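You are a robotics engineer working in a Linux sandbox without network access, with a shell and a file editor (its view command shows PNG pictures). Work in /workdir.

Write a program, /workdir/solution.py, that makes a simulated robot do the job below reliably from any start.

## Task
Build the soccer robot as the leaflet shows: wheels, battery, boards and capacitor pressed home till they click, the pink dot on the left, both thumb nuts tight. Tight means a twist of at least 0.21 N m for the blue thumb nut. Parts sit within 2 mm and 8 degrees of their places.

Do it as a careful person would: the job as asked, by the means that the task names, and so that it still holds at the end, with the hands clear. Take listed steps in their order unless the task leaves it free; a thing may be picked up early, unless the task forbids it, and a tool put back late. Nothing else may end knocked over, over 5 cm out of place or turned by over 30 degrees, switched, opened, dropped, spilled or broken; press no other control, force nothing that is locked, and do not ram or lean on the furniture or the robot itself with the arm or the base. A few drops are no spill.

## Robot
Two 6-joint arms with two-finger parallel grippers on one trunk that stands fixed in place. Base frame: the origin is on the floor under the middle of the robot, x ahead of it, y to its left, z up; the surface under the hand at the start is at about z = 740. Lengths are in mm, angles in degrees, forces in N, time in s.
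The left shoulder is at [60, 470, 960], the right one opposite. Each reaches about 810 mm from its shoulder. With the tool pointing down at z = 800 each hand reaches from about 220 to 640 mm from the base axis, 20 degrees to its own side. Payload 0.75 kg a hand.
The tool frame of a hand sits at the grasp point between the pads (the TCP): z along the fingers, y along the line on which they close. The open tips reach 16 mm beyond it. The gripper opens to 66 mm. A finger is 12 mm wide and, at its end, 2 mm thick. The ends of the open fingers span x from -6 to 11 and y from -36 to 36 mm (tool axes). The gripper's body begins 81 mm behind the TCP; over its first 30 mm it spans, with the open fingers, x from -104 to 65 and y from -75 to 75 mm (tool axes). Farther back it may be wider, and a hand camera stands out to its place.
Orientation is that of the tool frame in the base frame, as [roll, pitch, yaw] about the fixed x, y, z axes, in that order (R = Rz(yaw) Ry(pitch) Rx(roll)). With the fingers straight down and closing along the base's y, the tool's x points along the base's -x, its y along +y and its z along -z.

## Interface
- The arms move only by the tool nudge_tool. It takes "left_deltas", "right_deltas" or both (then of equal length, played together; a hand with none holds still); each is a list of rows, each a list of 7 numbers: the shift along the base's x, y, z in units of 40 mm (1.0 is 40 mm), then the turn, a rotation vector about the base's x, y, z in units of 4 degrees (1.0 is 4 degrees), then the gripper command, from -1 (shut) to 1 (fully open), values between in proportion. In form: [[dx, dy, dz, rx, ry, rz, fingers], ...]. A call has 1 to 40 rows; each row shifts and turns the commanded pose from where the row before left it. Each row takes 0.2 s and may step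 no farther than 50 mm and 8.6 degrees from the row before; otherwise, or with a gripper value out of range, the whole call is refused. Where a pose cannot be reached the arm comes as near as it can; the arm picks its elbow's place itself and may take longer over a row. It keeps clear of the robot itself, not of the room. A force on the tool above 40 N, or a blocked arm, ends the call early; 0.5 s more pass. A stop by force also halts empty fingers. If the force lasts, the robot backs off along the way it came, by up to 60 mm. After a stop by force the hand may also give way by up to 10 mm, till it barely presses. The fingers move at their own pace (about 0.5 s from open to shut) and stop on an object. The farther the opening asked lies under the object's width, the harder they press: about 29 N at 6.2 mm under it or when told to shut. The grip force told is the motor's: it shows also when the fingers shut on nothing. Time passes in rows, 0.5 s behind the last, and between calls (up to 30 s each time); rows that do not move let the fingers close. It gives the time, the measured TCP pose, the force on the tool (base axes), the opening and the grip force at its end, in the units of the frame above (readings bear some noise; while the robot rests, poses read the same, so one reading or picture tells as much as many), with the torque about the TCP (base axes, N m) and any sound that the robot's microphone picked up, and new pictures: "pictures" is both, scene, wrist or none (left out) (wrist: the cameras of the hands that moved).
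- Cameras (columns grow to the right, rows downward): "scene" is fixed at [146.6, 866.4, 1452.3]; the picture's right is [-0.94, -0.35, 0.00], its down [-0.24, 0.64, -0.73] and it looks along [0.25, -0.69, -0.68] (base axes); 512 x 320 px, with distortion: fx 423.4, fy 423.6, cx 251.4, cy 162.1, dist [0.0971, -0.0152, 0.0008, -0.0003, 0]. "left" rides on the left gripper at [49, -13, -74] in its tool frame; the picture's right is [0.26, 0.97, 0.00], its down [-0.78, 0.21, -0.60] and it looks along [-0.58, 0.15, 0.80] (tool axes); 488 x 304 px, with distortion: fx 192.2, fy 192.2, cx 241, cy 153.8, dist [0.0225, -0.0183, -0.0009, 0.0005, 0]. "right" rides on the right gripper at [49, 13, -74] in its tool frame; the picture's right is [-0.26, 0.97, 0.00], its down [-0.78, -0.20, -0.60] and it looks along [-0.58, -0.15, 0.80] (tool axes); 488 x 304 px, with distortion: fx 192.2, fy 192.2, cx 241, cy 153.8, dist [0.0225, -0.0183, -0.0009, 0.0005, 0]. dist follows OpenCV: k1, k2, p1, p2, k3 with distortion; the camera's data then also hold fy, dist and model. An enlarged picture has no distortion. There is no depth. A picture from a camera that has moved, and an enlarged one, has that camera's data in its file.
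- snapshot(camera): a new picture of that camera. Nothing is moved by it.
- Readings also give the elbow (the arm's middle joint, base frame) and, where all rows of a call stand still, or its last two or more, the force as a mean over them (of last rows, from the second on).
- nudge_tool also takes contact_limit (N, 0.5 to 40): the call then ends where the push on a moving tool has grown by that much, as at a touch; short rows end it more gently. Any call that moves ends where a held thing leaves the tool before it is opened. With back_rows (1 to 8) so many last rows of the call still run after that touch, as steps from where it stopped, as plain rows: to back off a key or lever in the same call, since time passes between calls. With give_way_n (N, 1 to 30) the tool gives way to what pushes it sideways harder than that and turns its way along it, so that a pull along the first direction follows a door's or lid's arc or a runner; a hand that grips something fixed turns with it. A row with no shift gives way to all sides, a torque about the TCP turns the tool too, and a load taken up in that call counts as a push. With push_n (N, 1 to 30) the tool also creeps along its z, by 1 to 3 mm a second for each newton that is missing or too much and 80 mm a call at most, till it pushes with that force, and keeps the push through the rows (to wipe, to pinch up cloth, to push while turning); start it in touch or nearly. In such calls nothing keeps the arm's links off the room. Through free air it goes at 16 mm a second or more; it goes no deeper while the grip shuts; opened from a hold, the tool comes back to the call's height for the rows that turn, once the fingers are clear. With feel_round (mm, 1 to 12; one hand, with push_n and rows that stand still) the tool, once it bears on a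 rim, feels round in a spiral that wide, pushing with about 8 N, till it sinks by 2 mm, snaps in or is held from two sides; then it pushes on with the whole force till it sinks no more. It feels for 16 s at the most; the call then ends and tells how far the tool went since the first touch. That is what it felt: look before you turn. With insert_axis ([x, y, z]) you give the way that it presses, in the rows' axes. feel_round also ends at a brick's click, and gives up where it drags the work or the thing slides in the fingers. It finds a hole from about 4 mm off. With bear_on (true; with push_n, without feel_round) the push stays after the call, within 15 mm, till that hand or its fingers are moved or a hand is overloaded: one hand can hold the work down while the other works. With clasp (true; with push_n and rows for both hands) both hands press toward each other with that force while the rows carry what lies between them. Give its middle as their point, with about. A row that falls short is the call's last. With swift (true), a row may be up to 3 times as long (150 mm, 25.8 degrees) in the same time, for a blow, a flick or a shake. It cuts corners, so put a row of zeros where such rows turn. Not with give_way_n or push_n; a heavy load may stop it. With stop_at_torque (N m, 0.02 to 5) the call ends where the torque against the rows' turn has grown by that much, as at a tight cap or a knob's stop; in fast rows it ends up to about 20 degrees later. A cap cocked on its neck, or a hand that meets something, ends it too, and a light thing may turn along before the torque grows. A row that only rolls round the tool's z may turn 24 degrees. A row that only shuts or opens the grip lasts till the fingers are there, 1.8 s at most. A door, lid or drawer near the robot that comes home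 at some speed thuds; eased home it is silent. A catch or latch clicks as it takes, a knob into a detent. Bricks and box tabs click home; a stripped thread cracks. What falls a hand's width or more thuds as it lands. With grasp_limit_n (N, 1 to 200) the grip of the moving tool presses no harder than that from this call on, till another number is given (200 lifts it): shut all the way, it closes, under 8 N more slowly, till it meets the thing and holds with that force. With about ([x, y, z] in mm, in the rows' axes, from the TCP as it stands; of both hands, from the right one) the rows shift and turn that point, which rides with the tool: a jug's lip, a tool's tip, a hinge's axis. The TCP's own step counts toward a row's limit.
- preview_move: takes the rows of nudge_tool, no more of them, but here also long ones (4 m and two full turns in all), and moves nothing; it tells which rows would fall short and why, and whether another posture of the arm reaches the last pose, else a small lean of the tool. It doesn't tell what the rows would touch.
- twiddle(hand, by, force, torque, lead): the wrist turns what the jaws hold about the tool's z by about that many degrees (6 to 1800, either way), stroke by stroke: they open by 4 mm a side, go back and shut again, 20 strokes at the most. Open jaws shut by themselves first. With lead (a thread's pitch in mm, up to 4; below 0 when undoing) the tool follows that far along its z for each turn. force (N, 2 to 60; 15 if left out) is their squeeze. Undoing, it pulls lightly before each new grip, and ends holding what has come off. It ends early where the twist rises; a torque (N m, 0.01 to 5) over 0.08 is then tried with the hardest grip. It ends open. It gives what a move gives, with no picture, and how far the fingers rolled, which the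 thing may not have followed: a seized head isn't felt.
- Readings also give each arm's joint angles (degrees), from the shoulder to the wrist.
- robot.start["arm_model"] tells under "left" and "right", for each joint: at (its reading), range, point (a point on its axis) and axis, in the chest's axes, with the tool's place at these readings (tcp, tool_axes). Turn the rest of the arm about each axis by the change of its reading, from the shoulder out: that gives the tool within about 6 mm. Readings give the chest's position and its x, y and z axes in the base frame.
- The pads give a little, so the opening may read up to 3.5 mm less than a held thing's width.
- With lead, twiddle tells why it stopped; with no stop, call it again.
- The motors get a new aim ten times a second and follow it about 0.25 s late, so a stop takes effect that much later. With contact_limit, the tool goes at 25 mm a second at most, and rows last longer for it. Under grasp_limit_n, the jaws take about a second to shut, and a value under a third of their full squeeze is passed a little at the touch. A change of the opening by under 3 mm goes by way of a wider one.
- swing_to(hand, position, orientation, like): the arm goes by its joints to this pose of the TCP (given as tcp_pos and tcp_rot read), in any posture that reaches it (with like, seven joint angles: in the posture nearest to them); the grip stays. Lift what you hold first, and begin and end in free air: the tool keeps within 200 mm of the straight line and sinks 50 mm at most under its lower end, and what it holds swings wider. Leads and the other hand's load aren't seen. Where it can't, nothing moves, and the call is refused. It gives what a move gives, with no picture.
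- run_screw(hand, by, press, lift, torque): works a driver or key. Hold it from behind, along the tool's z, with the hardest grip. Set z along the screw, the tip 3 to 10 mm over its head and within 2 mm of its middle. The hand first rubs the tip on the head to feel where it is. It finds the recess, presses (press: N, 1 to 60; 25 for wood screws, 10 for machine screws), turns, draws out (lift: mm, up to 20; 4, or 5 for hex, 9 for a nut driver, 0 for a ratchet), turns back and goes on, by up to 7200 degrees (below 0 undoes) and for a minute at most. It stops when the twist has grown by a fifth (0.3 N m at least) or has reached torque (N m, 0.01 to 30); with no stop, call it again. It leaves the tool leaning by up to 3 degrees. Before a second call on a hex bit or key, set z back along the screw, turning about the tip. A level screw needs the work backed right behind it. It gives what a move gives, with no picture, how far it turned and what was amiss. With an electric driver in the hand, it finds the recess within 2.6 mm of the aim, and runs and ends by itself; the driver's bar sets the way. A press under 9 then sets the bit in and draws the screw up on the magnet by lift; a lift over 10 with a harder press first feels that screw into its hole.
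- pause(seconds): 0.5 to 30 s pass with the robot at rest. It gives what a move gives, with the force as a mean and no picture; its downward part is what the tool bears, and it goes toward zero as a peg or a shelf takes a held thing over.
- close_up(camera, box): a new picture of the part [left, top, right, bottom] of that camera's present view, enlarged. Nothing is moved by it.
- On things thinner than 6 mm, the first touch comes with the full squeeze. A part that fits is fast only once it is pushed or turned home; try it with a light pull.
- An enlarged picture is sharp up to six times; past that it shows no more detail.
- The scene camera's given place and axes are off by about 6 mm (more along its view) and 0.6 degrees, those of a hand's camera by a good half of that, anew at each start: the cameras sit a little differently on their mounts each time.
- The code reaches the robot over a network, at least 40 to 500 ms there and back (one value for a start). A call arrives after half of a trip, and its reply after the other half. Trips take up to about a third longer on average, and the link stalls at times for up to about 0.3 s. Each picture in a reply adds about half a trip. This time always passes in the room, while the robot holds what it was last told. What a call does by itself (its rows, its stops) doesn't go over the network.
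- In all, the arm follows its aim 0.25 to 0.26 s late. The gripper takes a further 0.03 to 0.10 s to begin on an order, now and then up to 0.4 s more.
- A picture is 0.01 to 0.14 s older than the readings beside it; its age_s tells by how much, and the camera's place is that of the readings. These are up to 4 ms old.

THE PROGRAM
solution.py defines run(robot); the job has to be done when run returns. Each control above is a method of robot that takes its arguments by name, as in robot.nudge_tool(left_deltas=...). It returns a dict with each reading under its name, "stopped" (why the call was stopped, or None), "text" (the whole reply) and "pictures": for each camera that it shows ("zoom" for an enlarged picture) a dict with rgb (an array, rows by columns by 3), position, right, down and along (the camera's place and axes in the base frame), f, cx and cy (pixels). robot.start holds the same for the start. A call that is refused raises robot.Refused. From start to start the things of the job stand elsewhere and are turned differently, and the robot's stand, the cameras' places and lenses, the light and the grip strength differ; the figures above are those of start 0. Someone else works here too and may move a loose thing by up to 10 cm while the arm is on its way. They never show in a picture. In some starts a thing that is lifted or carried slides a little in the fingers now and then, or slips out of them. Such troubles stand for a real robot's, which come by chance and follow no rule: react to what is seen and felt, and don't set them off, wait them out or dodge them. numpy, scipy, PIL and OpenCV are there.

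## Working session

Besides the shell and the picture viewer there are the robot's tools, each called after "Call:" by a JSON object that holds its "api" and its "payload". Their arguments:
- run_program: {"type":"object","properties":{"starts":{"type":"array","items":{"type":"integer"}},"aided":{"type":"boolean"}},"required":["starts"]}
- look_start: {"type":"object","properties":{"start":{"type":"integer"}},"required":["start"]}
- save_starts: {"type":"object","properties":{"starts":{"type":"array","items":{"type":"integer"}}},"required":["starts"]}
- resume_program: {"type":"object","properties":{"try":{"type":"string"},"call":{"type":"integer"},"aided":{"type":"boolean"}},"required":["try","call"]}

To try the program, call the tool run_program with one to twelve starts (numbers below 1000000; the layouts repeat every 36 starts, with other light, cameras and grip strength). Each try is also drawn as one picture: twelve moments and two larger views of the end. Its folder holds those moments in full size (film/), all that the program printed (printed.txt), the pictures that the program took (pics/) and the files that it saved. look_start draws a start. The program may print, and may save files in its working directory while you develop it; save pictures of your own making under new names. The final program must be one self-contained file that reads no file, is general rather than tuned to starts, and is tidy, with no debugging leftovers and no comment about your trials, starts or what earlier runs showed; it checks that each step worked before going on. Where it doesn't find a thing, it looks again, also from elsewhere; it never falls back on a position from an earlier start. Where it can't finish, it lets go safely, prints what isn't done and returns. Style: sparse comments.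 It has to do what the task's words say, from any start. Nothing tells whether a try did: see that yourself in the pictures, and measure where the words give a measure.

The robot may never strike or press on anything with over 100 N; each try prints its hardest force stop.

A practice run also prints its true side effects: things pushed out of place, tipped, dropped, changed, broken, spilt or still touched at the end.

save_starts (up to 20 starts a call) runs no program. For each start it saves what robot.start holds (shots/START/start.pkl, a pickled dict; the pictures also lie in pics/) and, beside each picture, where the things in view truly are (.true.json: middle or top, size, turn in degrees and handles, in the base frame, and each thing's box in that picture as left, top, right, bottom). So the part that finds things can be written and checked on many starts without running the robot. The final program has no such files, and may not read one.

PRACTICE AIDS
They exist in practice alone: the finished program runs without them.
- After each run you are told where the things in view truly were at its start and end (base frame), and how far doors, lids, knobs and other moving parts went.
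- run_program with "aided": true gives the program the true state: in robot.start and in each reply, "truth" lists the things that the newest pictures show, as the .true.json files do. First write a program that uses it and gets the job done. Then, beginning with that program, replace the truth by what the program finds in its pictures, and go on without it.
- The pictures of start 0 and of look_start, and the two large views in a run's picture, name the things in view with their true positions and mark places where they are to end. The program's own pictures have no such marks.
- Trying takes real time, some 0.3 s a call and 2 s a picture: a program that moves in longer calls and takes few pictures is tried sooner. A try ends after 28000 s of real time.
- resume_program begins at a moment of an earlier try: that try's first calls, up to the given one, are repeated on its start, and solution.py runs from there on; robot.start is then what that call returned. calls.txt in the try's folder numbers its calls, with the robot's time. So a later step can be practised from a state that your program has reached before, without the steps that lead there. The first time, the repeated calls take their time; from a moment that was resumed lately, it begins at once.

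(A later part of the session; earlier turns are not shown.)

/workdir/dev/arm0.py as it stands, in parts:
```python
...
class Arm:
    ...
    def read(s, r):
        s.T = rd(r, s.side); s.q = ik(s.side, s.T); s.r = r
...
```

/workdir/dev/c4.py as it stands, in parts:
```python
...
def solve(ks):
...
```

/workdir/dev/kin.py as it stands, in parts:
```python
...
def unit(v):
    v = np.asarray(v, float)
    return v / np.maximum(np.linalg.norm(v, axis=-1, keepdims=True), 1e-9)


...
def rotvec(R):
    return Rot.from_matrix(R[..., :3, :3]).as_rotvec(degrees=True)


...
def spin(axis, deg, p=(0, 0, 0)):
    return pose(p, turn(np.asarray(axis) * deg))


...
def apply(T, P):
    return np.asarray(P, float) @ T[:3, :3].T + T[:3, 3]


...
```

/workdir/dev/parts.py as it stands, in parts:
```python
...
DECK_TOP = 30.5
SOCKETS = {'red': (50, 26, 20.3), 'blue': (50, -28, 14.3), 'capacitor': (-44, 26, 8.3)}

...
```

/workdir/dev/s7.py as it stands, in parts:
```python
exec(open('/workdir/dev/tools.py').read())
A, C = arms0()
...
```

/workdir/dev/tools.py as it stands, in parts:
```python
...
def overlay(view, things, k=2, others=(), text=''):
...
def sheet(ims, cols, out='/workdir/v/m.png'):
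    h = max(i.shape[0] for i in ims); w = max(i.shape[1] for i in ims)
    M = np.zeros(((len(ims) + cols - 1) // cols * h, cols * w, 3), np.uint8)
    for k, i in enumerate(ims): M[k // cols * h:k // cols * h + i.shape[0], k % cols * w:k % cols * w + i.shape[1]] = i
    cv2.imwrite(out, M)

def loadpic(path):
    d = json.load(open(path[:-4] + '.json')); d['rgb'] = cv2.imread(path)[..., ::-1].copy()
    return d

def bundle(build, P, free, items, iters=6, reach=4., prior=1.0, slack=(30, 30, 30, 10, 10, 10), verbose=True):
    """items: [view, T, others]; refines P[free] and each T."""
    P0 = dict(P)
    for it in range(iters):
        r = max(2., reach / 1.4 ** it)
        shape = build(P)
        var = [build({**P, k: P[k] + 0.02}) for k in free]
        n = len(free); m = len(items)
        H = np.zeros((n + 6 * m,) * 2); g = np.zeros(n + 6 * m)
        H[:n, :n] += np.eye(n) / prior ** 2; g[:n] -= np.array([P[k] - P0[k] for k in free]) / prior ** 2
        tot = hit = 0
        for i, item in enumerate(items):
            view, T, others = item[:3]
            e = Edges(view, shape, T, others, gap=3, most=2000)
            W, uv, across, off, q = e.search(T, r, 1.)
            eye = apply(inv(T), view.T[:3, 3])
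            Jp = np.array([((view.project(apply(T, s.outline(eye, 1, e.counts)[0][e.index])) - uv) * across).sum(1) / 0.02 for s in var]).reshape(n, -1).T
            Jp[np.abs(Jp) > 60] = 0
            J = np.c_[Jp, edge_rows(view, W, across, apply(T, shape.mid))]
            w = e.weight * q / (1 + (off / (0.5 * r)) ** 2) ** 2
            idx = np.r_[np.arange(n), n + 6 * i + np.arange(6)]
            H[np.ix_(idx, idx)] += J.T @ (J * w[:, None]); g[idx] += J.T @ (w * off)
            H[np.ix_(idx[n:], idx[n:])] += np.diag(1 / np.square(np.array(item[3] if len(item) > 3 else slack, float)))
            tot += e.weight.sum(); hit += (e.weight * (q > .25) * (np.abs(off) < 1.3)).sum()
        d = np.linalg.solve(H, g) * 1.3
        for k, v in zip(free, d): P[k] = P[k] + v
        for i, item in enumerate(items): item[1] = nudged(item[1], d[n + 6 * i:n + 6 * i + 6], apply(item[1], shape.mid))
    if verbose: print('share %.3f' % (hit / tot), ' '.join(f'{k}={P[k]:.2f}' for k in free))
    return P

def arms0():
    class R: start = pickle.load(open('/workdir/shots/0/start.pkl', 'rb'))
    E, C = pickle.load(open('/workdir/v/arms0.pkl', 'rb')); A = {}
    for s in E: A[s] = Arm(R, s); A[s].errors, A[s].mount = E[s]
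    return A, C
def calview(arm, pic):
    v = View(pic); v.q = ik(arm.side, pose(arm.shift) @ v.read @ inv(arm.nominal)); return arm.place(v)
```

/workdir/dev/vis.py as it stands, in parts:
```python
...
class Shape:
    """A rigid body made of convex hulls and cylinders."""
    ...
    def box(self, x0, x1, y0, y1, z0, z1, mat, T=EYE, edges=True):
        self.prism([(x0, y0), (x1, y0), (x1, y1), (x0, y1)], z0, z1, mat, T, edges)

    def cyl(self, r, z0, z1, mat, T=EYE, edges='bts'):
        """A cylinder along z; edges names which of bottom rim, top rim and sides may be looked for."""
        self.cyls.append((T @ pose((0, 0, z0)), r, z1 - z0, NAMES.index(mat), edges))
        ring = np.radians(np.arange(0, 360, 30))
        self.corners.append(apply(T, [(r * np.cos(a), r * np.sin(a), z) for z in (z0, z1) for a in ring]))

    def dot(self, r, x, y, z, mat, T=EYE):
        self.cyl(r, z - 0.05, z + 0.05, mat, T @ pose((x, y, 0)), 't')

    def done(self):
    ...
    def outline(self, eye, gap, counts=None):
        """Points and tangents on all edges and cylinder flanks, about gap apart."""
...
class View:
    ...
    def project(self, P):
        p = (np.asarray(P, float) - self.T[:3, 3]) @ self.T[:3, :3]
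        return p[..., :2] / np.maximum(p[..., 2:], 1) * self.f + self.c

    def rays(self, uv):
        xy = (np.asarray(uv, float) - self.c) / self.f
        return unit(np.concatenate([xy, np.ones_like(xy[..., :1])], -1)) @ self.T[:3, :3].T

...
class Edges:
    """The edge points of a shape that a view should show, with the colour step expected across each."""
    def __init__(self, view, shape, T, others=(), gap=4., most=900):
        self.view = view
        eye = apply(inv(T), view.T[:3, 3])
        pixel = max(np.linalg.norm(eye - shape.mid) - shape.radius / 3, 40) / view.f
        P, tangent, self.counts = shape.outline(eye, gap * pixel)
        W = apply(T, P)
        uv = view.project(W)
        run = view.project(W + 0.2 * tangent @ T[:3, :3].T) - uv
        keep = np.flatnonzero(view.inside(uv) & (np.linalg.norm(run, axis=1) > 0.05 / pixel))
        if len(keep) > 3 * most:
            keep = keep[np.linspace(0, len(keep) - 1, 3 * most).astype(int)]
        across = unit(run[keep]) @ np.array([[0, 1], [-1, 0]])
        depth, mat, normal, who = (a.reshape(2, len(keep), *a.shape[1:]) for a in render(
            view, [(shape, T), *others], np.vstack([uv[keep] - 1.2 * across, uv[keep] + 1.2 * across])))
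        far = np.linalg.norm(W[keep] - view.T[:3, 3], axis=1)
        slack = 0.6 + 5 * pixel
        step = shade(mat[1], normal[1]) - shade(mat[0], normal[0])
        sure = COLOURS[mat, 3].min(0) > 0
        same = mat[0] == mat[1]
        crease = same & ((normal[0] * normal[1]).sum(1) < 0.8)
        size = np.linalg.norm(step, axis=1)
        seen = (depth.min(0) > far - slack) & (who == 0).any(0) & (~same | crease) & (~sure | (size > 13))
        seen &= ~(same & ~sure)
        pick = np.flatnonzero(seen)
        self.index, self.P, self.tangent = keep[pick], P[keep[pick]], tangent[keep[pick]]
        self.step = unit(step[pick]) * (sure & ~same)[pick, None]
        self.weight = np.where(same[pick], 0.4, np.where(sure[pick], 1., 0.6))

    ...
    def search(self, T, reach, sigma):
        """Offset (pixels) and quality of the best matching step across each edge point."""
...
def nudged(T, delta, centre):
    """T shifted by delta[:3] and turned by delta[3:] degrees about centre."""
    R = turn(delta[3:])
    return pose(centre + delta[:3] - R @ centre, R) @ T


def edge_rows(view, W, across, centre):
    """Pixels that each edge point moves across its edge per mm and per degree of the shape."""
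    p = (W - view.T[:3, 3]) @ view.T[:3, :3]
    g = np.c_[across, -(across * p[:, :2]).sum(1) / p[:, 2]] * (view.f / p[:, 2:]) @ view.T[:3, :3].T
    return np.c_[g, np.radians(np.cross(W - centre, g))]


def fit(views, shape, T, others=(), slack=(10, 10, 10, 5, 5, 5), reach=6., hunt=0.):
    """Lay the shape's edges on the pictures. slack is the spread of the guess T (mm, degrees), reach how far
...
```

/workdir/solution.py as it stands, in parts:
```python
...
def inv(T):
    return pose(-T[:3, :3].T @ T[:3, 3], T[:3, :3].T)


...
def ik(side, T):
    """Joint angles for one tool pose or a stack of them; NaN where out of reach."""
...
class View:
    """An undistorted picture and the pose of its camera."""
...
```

View /workdir/v/m.png

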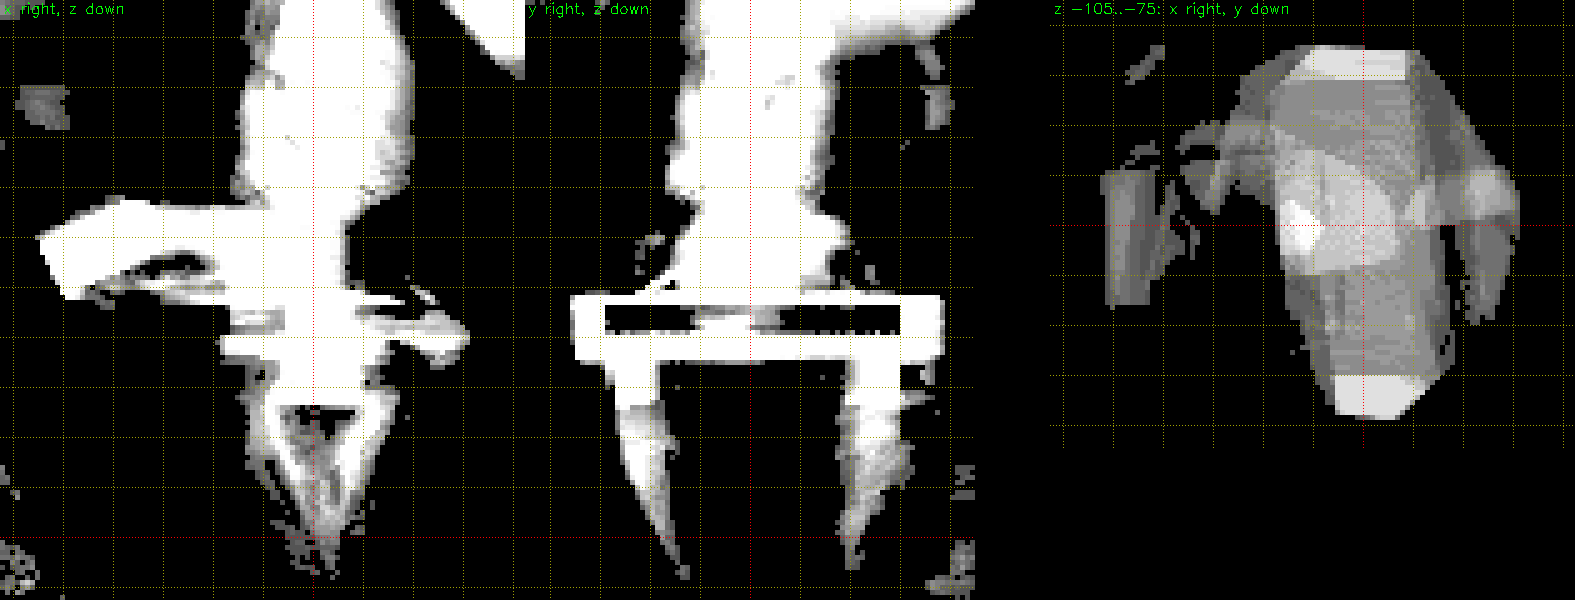

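```bash
cd /workdir && cat > dev/m_parts.py <<'E'
exec(open('/workdir/dev/tools.py').read())
A, C = arms0()
def o(P): return type('p', (), P)
def motor(P):
    s = Shape(); p = o(P)
    s.cyl(p.r0, 0, p.z1, 'black'); s.cyl(p.r1, p.z1, p.z2, 'steel', edges='s'); s.cyl(p.r1 + .05, p.z2, p.z3, 'yellow'); s.cyl(p.r1, p.z3, p.z4, 'steel', edges='s')
    s.cyl(p.r2, p.z4, p.z5, 'steel', edges='ts'); s.cyl(p.rb, p.z5, p.z6, 'brass'); s.cyl(p.rs, p.z6, p.z7, 'steel', edges='s')
    return s.done()
def wheel(P):
    s = Shape(); p = o(P)
    s.cyl(p.r, p.z0, p.z1, 'yellow', edges='s'); s.cyl(p.r2, p.z1, p.z2, 'yellow', edges='t')
    for k in range(16): s.cyl(p.rr, -p.t, p.t, 'black', spin(Z, 22.5 * k) @ spin(X, 90, (p.rc, 0, p.zc)))
    s.dot(p.rh, 0, 0, p.z2, 'hole')
    return s.done()
def solenoid(P):
    s = Shape(); p = o(P)
    s.box(-p.a, p.a, -p.b, p.b, 0, p.h, 'steel'); s.box(p.x0, p.x1, -p.w, p.w, p.z0, p.z1, 'red'); s.cyl(p.r, p.x1, -p.a, 'steel', spin(Y, 90, (0, 0, p.zc)), 's')
    return s.done()
def nut(P):
    s = Shape(); p = o(P)
    s.cyl(p.r, p.z0, p.h, 'blue'); s.cyl(p.r0, 0, p.z0, 'blue'); s.dot(p.rh, 0, 0, p.h, 'hole')
    return s.done()
def spacer(P):
    s = Shape(); p = o(P)
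    s.cyl(p.r, 0, p.h, 'white'); s.dot(p.rh, 0, 0, p.h, 'hole')
    return s.done()
def bar(P):
    s = Shape(); p = o(P)
    s.box(-p.a, p.a, -p.b, p.b, 0, p.h, 'black')
    for y, r, m in ((p.d, p.r1, 'pink'), (0, p.r2, 'yellow'), (-p.d, p.r1, 'lime')): s.dot(r, 0, y, p.h, m)
    return s.done()
def board(m):
    def f(P):
        s = Shape(); p = o(P)
        s.box(p.x0, p.x1, -p.w, p.w, p.z0, p.h, m); s.box(-3, 3, -p.pw, p.pw, 0, p.z0, 'black'); s.box(-p.kx, -3, -p.kw, p.kw, 0, p.kh, 'black')
        if m == 'red':
            for k in (-1.5, -.5, .5, 1.5): s.box(-p.cx, p.x0, k * p.cp - p.cw, k * p.cp + p.cw, p.c0, p.c1, 'black')
            s.box(-p.sx, p.x0, -p.sw, p.sw, p.s0, p.s1, 'steel')
        else:
            s.box(-p.cx, p.x0, p.cp - p.cw, p.cp + p.cw, p.c0, p.c1, 'black'); s.box(-p.sx, p.x0, p.sp - p.sw, p.sp + p.sw, p.s0, p.s1, 'steel')
        return s.done()
    return f
def battery(P):
    s = Shape(); p = o(P)
    s.box(-p.a, p.a, -p.b, p.b, 0, p.h, 'orange'); s.box(-p.tw, p.tw, -p.t, -p.b, p.t0, p.t1, 'yellow')
    return s.done()
def capacitor(P):
    s = Shape(); p = o(P)
    s.cyl(p.r, p.z0, p.h, 'black'); s.dot(p.rt, 0, 0, p.h, 'grey'); s.box(-3, 3, -p.pw, p.pw, 0, p.z0, 'black'); s.box(-p.kx, -3, -p.kw, p.kw, 0, p.kh, 'black')
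    return s.done()
JOBS = dict(
 motor=(motor, dict(r0=12.4, z1=4, r1=12.2, z2=11, z3=23, z4=31, r2=12.5, z5=51, rb=3.5, z6=56, rs=2, z7=66), (2, 5), 'left', (363, 320, 0), [0]),
 wheel=(wheel, dict(r=24.5, z0=4, z1=12, r2=23, z2=14, rr=8, t=1.3, rc=20, zc=8, rh=2.3), (7, 10), 'left', (303, 208, 0), [0, 7, 14]),
 solenoid=(solenoid, dict(a=20, b=13, h=24, x0=-34, x1=-31, w=26, z0=3, z1=21, r=2.5, zc=12), (12, 15), 'left', (542, 188, 0), [-38]),
 nut=(nut, dict(r=14.5, z0=3, h=14, r0=8, rh=3.2), (17, 20), 'left', None, [0]),
 spacer=(spacer, dict(r=9, h=40, rh=3.5), (24, 26), 'right', (312, -97, 0), [0]),
 bar=(bar, dict(a=22, b=82, h=8, d=32, r1=12.5, r2=15), (29, 31), 'right', (312, -214, 12), [-1]),
 red=(board('red'), dict(x0=-.8, x1=.8, w=24, z0=10, h=48, pw=20, kx=5, kw=2.8, kh=9, cx=3, cp=11, cw=4.5, c0=27, c1=37, sx=3, sw=16, s0=16, s1=21), (34, 36), 'right', (395, -153, 4), [0]),
 blue=(board('blue'), dict(x0=-.8, x1=.8, w=18, z0=10, h=48, pw=14, kx=5, kw=2.8, kh=9, cx=2.5, cp=7, cw=7, c0=21, c1=35, sx=3.5, sp=-10, sw=6, s0=19, s1=37), (39, 41), 'right', (395, -229, 4), [0]),
 battery=(battery, dict(a=16, b=35, h=26, tw=6, t=40, t0=2, t1=9), (44, 46), 'right', (592, -372, 0), [4, 184]),
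 capacitor=(capacitor, dict(r=11, z0=10, h=45, rt=8.5, pw=8, kx=5, kw=2.8, kh=9), (49, 51), 'right', None, range(0, 360, 30)))
ims = []
for name in sys.argv[1:] or JOBS:
    build, P, ns, side, at, yaws = JOBS[name]
    V = [calview(A[side], loadpic(f'runs/007_start0/pics/{n:03d}_zoom.png')) for n in ns]
    if at is None:
        u, z = {'nut': ((488 - 335, 308 - 108), 14), 'capacitor': ((488 - 310, 308 - 172), 45)}[name]
        r = V[0].rays(np.array([u], float))[0]; e = V[0].T[:3, 3]; at = (*(e + r * (740 + z - e[2]) / r[2])[:2], 0)
    z0 = 740.3 + at[2]; sl = (6, 6, .4, .1, .1, 8)
    best = max((fit(V, build(P), spin(Z, y, (at[0], at[1], z0)), slack=sl, reach=4) for y in yaws), key=lambda r: r[1])
    T = best[0]; free = list(P); P0 = dict(P); n = len(free); sh = [np.zeros(6), np.zeros(6)]; Ts = [T, T]
    for it in range(8):
        r = max(2., 9 / 1.35 ** it); shape = build(P); var = [build({**P, k: P[k] + .02}) for k in free]
        H = np.diag(np.r_[[1 / 2.] * n, 1e-3, 1e-3, 30, 1e3, 1e3, 1e-2, [8] * 3, [200] * 3, [8] * 3, [200] * 3]); g = np.zeros(n + 18)
        g[:n] = -np.array([P[k] - P0[k] for k in free]) / 2.; g[n + 2] = -30 * (T[2, 3] - z0); g[n + 6:] = -np.diag(H)[n + 6:] * np.ravel(sh)
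        c = apply(T, shape.mid); hit = tot = 0
        for i, view in enumerate(V):
            t = nudged(T, sh[i], c); e = Edges(view, shape, t, gap=3, most=2000); W, uv, across, off, q = e.search(t, r, 1.)
            eye = apply(inv(t), view.T[:3, 3])
            Jp = np.array([((view.project(apply(t, s.outline(eye, 1, e.counts)[0][e.index])) - uv) * across).sum(1) / .02 for s in var]).T; Jp[np.abs(Jp) > 60] = 0
            Jt = edge_rows(view, W, across, c); J = np.c_[Jp, Jt, Jt * (i == 0), Jt * (i == 1)]
            w = e.weight * q / (1 + (off / (.5 * r)) ** 2) ** 2 / 2
            H += J.T @ (J * w[:, None]); g += J.T @ (w * off); tot += e.weight.sum(); hit += (e.weight * (q > .25) * (np.abs(off) < 1.3)).sum()
        d = np.linalg.solve(H, g)
        for k, v in zip(free, d): P[k] += v
        T = nudged(T, d[n:n + 6], c); sh = [sh[0] + d[n + 6:n + 12], sh[1] + d[n + 12:]]
    print(name, '%.2f' % (hit / tot), T[:3, 3], rotvec(T)[2].round(1), ' '.join(f'{k}={P[k]:.2f}' for k in free), sh[0][:3] - sh[1][:3])
    for i, v in enumerate(V):
        t = nudged(T, sh[i], c); im = overlay(v, [(build(P), t)], 1)[::-1, ::-1]; u = (v.size - v.project(apply(t, shape.mid))).astype(int)
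        x0 = np.clip(u[0] - 160, 0, 168); ims.append(im[:, x0:x0 + 320])
sheet(ims, 6)
E
./py dev/m_parts.py
```

```text
Traceback (most recent call last):
  File "/workdir/dev/m_parts.py", line 78, in <module>
    t = nudged(T, sh[i], c); e = Edges(view, shape, t, gap=3, most=2000); W, uv, across, off, q = e.search(t, r, 1.)
                                                                                                  ~~~~~~~~^^^^^^^^^^
  File "/workdir/dev/vis.py", line 230, in search
    line = self.view.at(uv[:, None] + s[:, None] * across[:, None], sigma)
  File "/workdir/dev/vis.py", line 147, in at
    flat = np.asarray(uv, np.float32).reshape(len(uv), -1, 2)
ValueError: cannot reshape array of size 0 into shape (0,newaxis,2)
```

View /workdir/v/m.png

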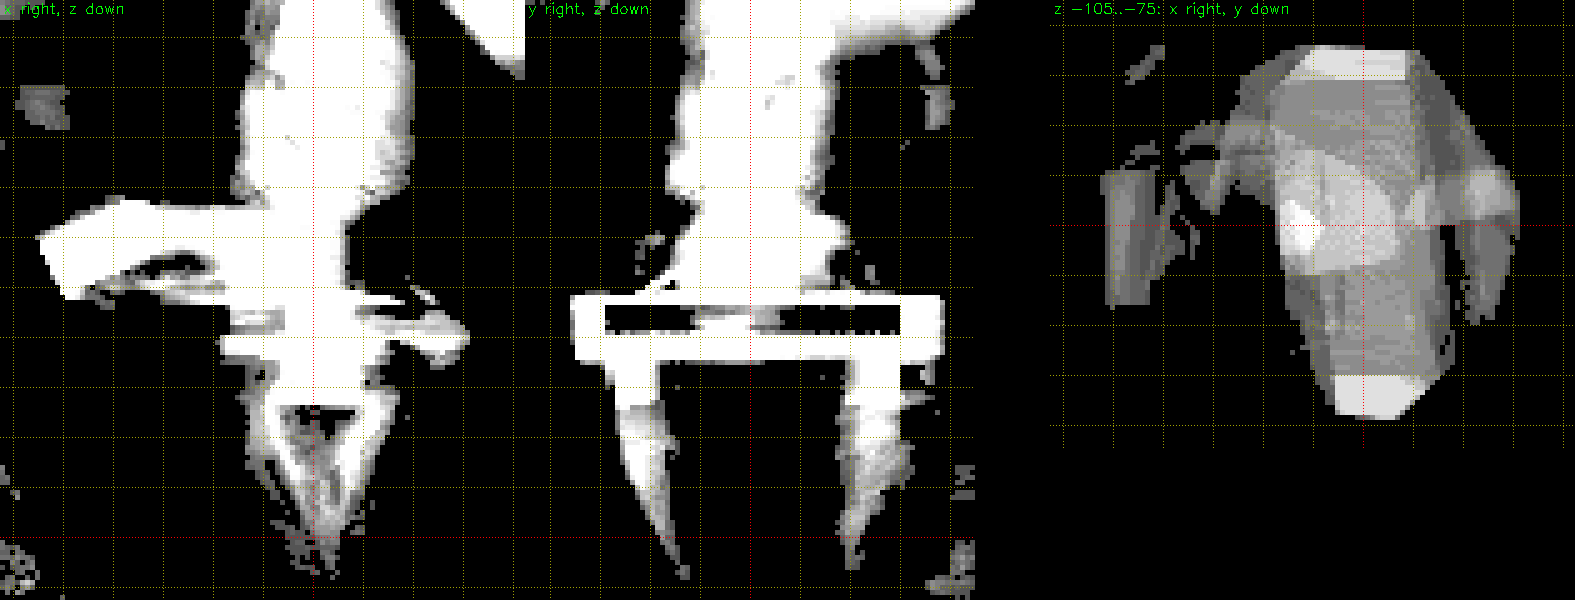

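```bash
cd /workdir && cat > dev/s8.py <<'E'
exec(open('/workdir/dev/tools.py').read())
A, C = arms0()
for n in (2,5,7,10,12,15,17,20,24,26,29,31,34,36,39,41,44,46,49,51):
    p = loadpic(f'runs/007_start0/pics/{n:03d}_zoom.png'); v = View(p); r = v.rays(v.size[None] / 2)[0]; e = v.T[:3, 3]
    print(n, e, e + r * (755 - e[2]) / r[2], round(v.f), ik('left', v.read @ inv(A['left'].nominal)).round(0), ik('right', v.read @ inv(A['right'].nominal)).round(0))
E
./py dev/s8.py; grep -n "for \|view\|side" runs/007_start0/solution.py | tail -12
```

```text
2 [355.5 480.3 966.2] [406.43 493.19 755.  ] 535 [  4.   4. 118.   0.  53.   0.] [71. nan nan nan nan nan]
5 [257.2 567.6 876.7] [433.52 474.6  755.  ] 523 [ 44.   1. 150. -78.  49. 140.] [82. nan nan nan nan nan]
7 [282.2 428.8 933.8] [333.1  429.11 755.  ] 637 [ -7.  -3. 135.   0.  45.   1.] [74. nan nan nan nan nan]
10 [211.3 535.6 855.7] [328.19 432.11 755.  ] 621 [ 46.   2. 160. -75.  52. 156.] [84. nan nan nan nan nan]
12 [492.7 208.4 937.7] [537.35 189.37 755.  ] 588 [-30.  44.  58.  -0.  73.   1.] [55. nan nan nan nan nan]
15 [457.8 333.9 840.9] [534.78 193.59 755.  ] 588 [-11.  30. 110. -80.  39. 119.] [66. nan nan nan nan nan]
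17 [237.3 156.7 921.5] [266.43 118.06 755.  ] 736 [-58.  20. 105.  -0.  53.   1.] [71. nan nan nan nan nan]
20 [270.9 280.3 846.9] [267.18 131.4  755.  ] 751 [-29.  15. 140. -89.  44. 143.] [74. nan nan nan nan nan]
24 [ 279.8 -131.7  942. ] [312.36 -95.96 755.  ] 650 [-66.  nan  nan  nan  nan  nan] [55. 24. 93.  0. 59. -0.]
26 [ 156.4 -150.1  855.8] [321.83 -94.54 755.  ] 655 [-86.  nan  nan  nan  nan  nan] [ 82.  15. 134. -87.  42. 135.]
29 [ 270.6 -244.   935.3] [ 315.61 -211.93  755.  ] 374 [-70.  nan  nan  nan  nan  nan] [ 45.  10. 117.   0.  50.  -1.]
31 [ 149.9 -236.7  855.1] [ 334.57 -214.13  755.  ] 371 [-88.  nan  nan  nan  nan  nan] [ 82.   7. 150. -86.  47. 148.]
34 [ 352.4 -180.4  955.4] [ 397.63 -151.23  755.  ] 665 [-62.  nan  nan  nan  nan  nan] [43. 24. 90.  0. 61. -1.]
36 [ 230.9 -171.4  862.8] [ 417.5  -150.78  755.  ] 653 [-80.  nan  nan  nan  nan  nan] [ 68.  15. 132. -85.  41. 132.]
39 [ 348.6 -250.6  955.9] [ 397.26 -227.31  755.  ] 669 [-65.  nan  nan  nan  nan  nan] [ 35.  16. 103.   0.  56.  -1.]
41 [ 230.1 -224.9  865.6] [ 417.32 -230.12  755.  ] 654 [-81.  nan  nan  nan  nan  nan] [ 65.  10. 141. -86.  43. 138.]
44 [ 542.7 -373.6  939.3] [ 591.69 -373.89  755.  ] 590 [-58.  nan  nan  nan  nan  nan] [10. 41. 64.  0. 71. -1.]
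46 [ 444.7 -300.2  842.5] [ 590.18 -373.32  755.  ] 582 [-67.  nan  nan  nan  nan  nan] [ 30.  27. 115. -83.  38. 124.]
49 [ 401.1 -311.3  936. ] [ 452.76 -299.28  755.  ] 567 [-64.  nan  nan  nan  nan  nan] [ 23.  21. 100.   0.  57.  -1.]
51 [ 290.7 -261.8  858.5] [ 463.31 -304.84  755.  ] 580 [-77.  nan  nan  nan  nan  nan] [ 52.  12. 139. -88.  43. 139.]
45:    t, C = CAM[side]
50:def heading(side, P):
51:    d = np.asarray(P) - SH[side]
53:def zoom_at(robot, side, pic, P, half):
57:    return robot.close_up(camera=side, box=[float(max(0, u[0] - 1.6 * h)), float(max(0, u[1] - h)), float(min(488, u[0] + 1.6 * h)), float(min(304, u[1] + h))])
65:    for arm, name, c, half in items:
68:        for yaw, pitch, d in ((0, -5, 190), (-35, -50, 190)):
69:            R = rot('z', heading(arm.side, c) + yaw) @ rot('y', pitch) @ DOWN
70:            p = view_pose(arm.side, c, d, R) + [0, 0, 8]
77:            t, C = CAM[arm.side]
80:            r = zoom_at(robot, arm.side, pic, c, half)
81:            print(name, [(t['name'], t['centre'], t['size']) for t in r['truth'] if t['name'][:4] not in ('gear', 'yell')])
```

```bash
cd /workdir && sed -i 's/(363, 320, 0)/(402, 493, 0)/; s/(303, 208, 0)/(334, 429, 0)/' dev/m_parts.py && ./py dev/m_parts.py
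```

```text
motor 0.70 [401.97 490.87 740.36] 0.6 r0=11.83 z1=4.00 r1=12.34 z2=10.84 z3=24.10 z4=31.00 r2=12.52 z5=50.27 rb=3.94 z6=57.42 rs=1.92 z7=66.00 [-0.29  0.24 -0.28]
wheel 0.58 [330.38 429.18 740.33] 15.0 r=24.69 z0=4.00 z1=12.00 r2=23.72 z2=14.97 rr=8.52 t=1.72 rc=18.47 zc=8.78 rh=1.70 [0.15 0.43 0.06]
solenoid 0.74 [541.37 188.5  740.26] -37.3 a=20.04 b=12.95 h=24.00 x0=-32.30 x1=-29.31 w=25.49 z0=2.04 z1=20.33 r=3.06 zc=11.99 [0.68 0.14 0.23]
nut 0.23 [254.05  99.81 740.31] -0.2 r=13.91 z0=2.70 h=14.77 r0=8.00 rh=3.11 [-0.15  0.06 -0.07]
spacer 0.41 [312.   -96.56 740.3 ] 2.3 r=9.07 h=40.18 rh=3.46 [-0.01 -0.   -0.01]
bar 0.55 [ 312.13 -213.6   752.27] -0.9 a=22.08 b=82.91 h=6.08 d=34.51 r1=13.32 r2=15.37 [0.08 0.53 0.64]
red 0.47 [ 394.27 -152.4   744.25] 0.3 x0=-0.39 x1=1.20 w=24.14 z0=10.23 h=46.77 pw=20.65 kx=5.04 kw=3.35 kh=10.35 cx=2.98 cp=11.14 cw=4.46 c0=27.44 c1=37.91 sx=3.62 sw=16.16 s0=17.36 s1=19.62 [0.29 0.3  0.43]
blue 0.48 [ 394.63 -228.08  744.29] 0.2 x0=-0.53 x1=1.08 w=18.09 z0=10.17 h=46.91 pw=14.89 kx=5.16 kw=3.20 kh=8.94 cx=1.34 cp=7.62 cw=6.79 c0=20.80 c1=35.81 sx=3.28 sp=-9.10 sw=6.08 s0=19.17 s1=36.34 [-0.04 -0.27  0.04]
battery 0.68 [ 592.02 -369.75  740.23] 4.2 a=16.06 b=35.28 h=23.11 tw=5.97 t=39.89 t0=2.00 t1=8.98 [0.73 0.74 0.6 ]
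capacitor 0.49 [ 443.72 -309.43  740.33] -30.3 r=10.76 z0=10.86 h=45.61 rt=8.61 pw=7.96 kx=5.06 kw=2.79 kh=9.00 [-0.14 -0.03 -0.15]
```

View /workdir/v/m.png

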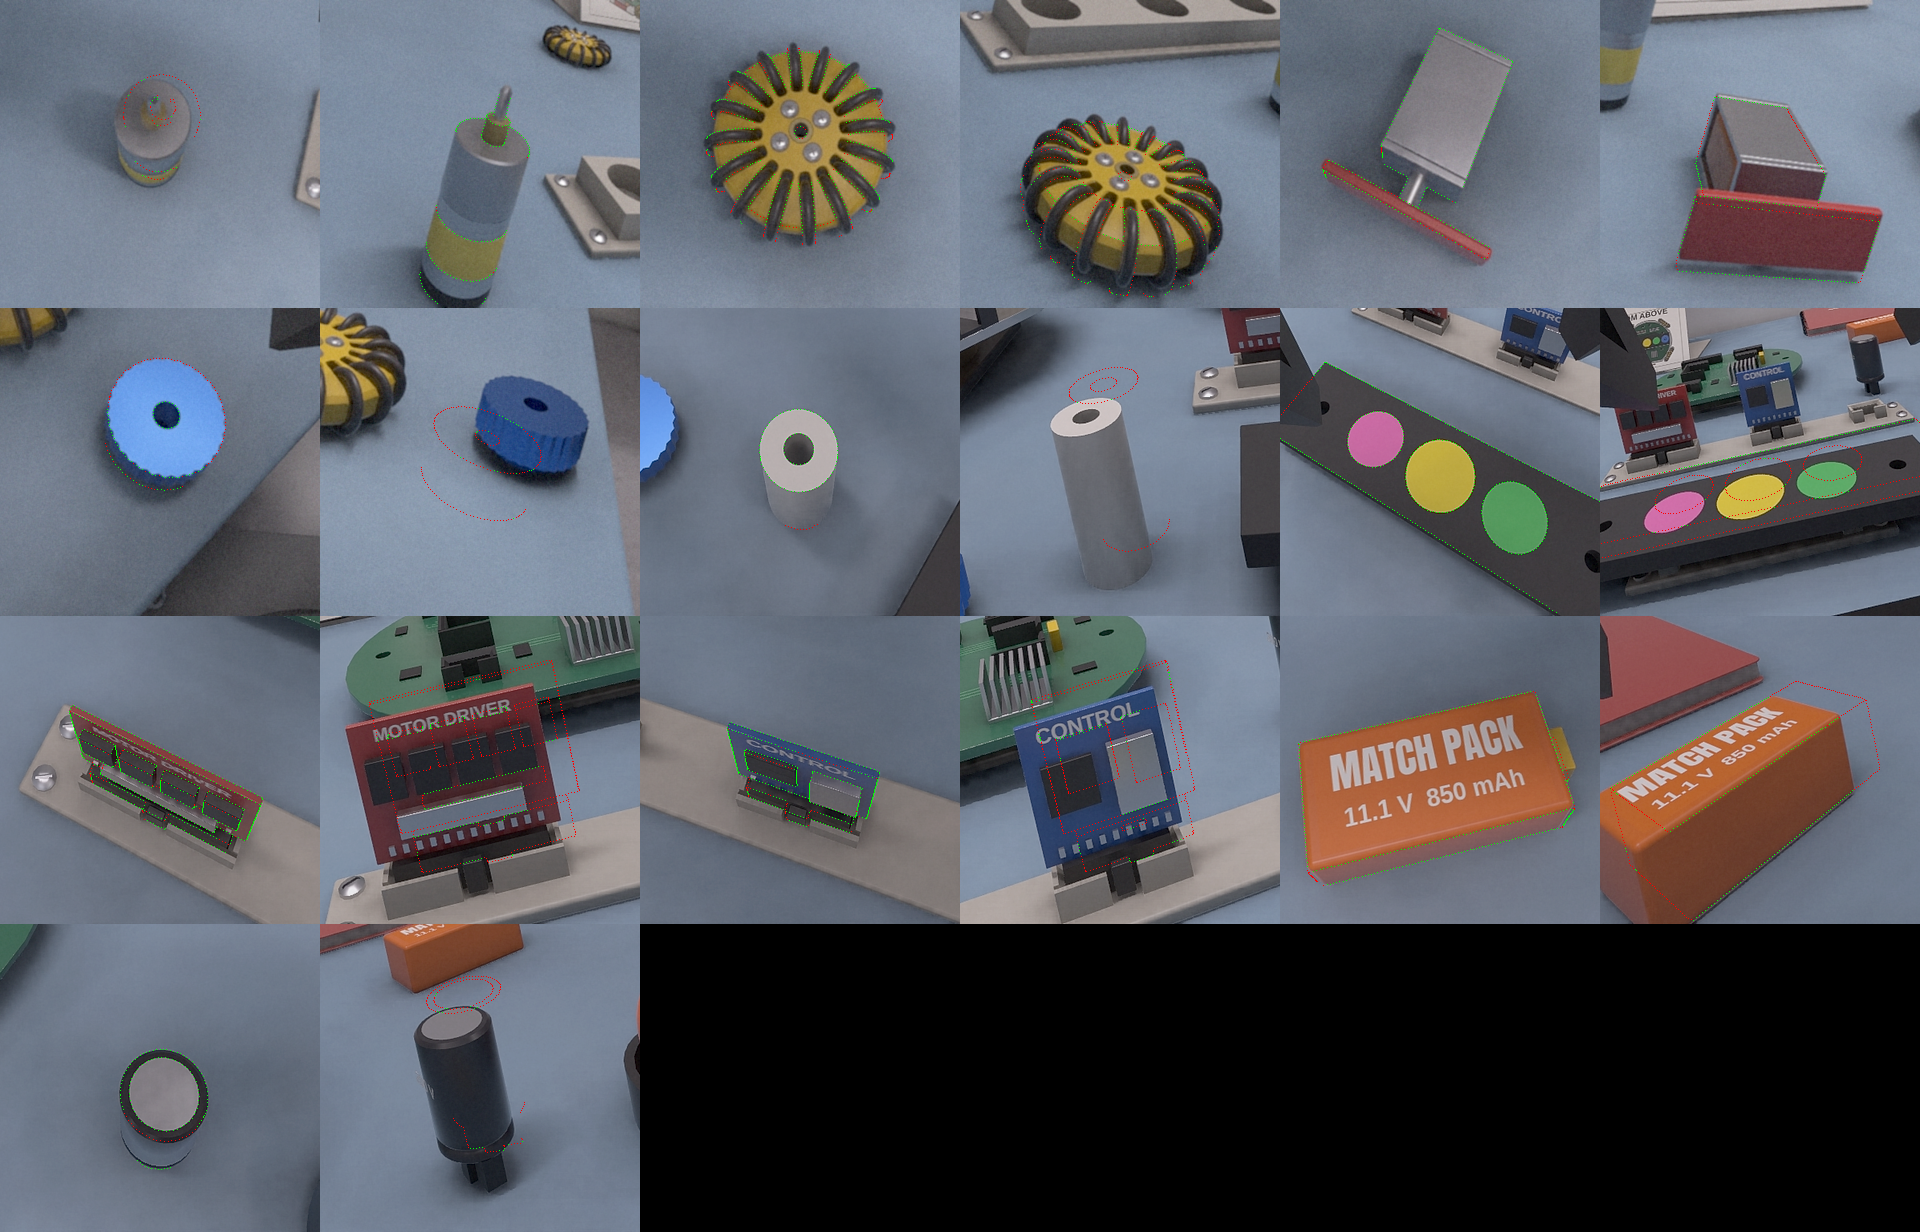

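```bash
cd /workdir && ./py - <<'E'
s = open('dev/vis.py').read()
s = s.replace("""        slack = 0.6 + 5 * pixel
""", """        facing = np.abs((normal * unit(W[keep] - view.T[:3, 3])).sum(-1))
        hidden = ((far - depth) * np.maximum(facing, 0.15) > 0.5 + 3.5 * pixel).any(0)
""").replace("seen = (depth.min(0) > far - slack) &", "seen = ~hidden &")
s = s.replace(".reshape(len(uv), -1, 2)", ".reshape(len(uv), -1, 2)")
open('dev/vis.py', 'w').write(s)
s = open('dev/tools.py').read()
s = s.replace("def calview(arm, pic):", "def calview(arm, pic, j5=0):").replace("@ inv(arm.nominal)); return", "@ inv(arm.nominal), np.array([0, 0, 0, j5, 0, 0.])); return")
open('dev/tools.py', 'w').write(s)
s = open('dev/m_parts.py').read()
s = s.replace("_zoom.png')) for n in ns]", "_zoom.png'), 60 * (n == ns[1] and n > 4)) for n in ns]")
open('dev/m_parts.py', 'w').write(s)
E
./py dev/m_parts.py
```

```text
motor 0.39 [399.8  493.18 740.3 ] -0.7 r0=12.66 z1=3.10 r1=12.47 z2=10.36 z3=23.65 z4=31.00 r2=12.16 z5=50.60 rb=4.06 z6=55.98 rs=2.04 z7=66.00 [-0.    0.01 -0.02]
wheel 0.37 [331.13 429.5  740.29] 14.8 r=24.85 z0=4.00 z1=12.00 r2=22.91 z2=14.12 rr=7.79 t=1.68 rc=19.59 zc=7.55 rh=2.08 [-0.16 -0.1   0.06]
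solenoid 0.54 [541.73 188.52 740.32] -37.4 a=20.05 b=12.95 h=24.11 x0=-32.35 x1=-29.44 w=25.89 z0=4.21 z1=21.70 r=3.05 zc=11.93 [-0.09  0.15 -0.16]
nut 0.24 [254.29  99.45 740.3 ] 0.1 r=14.25 z0=3.16 h=13.75 r0=8.00 rh=3.12 [-0.31  0.06 -0.05]
spacer 0.45 [311.92 -96.74 740.31] 0.1 r=9.04 h=40.74 rh=3.43 [-0.09  0.15 -0.04]
bar 0.88 [ 311.34 -213.71  752.26] -0.9 a=21.70 b=81.32 h=9.36 d=33.85 r1=13.07 r2=15.08 [-0.07 -0.14  0.79]
red 0.82 [ 394.17 -152.61  744.2 ] 0.2 x0=-0.78 x1=0.45 w=23.85 z0=13.29 h=49.31 pw=20.41 kx=5.05 kw=2.61 kh=9.91 cx=3.04 cp=10.97 cw=4.45 c0=27.41 c1=39.46 sx=3.44 sw=16.04 s0=16.40 s1=23.89 [0.31 0.23 1.41]
blue 0.77 [ 394.22 -228.54  744.23] 0.3 x0=-0.87 x1=0.64 w=17.82 z0=11.65 h=48.98 pw=14.26 kx=5.07 kw=3.47 kh=9.85 cx=1.81 cp=7.49 cw=6.47 c0=23.01 c1=37.97 sx=3.04 sp=-8.93 sw=6.06 s0=18.63 s1=38.27 [0.37 0.27 0.93]
battery 0.85 [ 592.44 -369.59  740.41] 4.3 a=15.63 b=34.69 h=25.58 tw=5.73 t=39.67 t0=2.00 t1=8.98 [-1.14  0.5   0.13]
capacitor 0.85 [ 443.64 -309.63  740.35] 94.3 r=10.78 z0=12.48 h=45.64 rt=8.57 pw=7.60 kx=5.00 kw=2.80 kh=9.00 [-0.34  0.43 -0.03]
```

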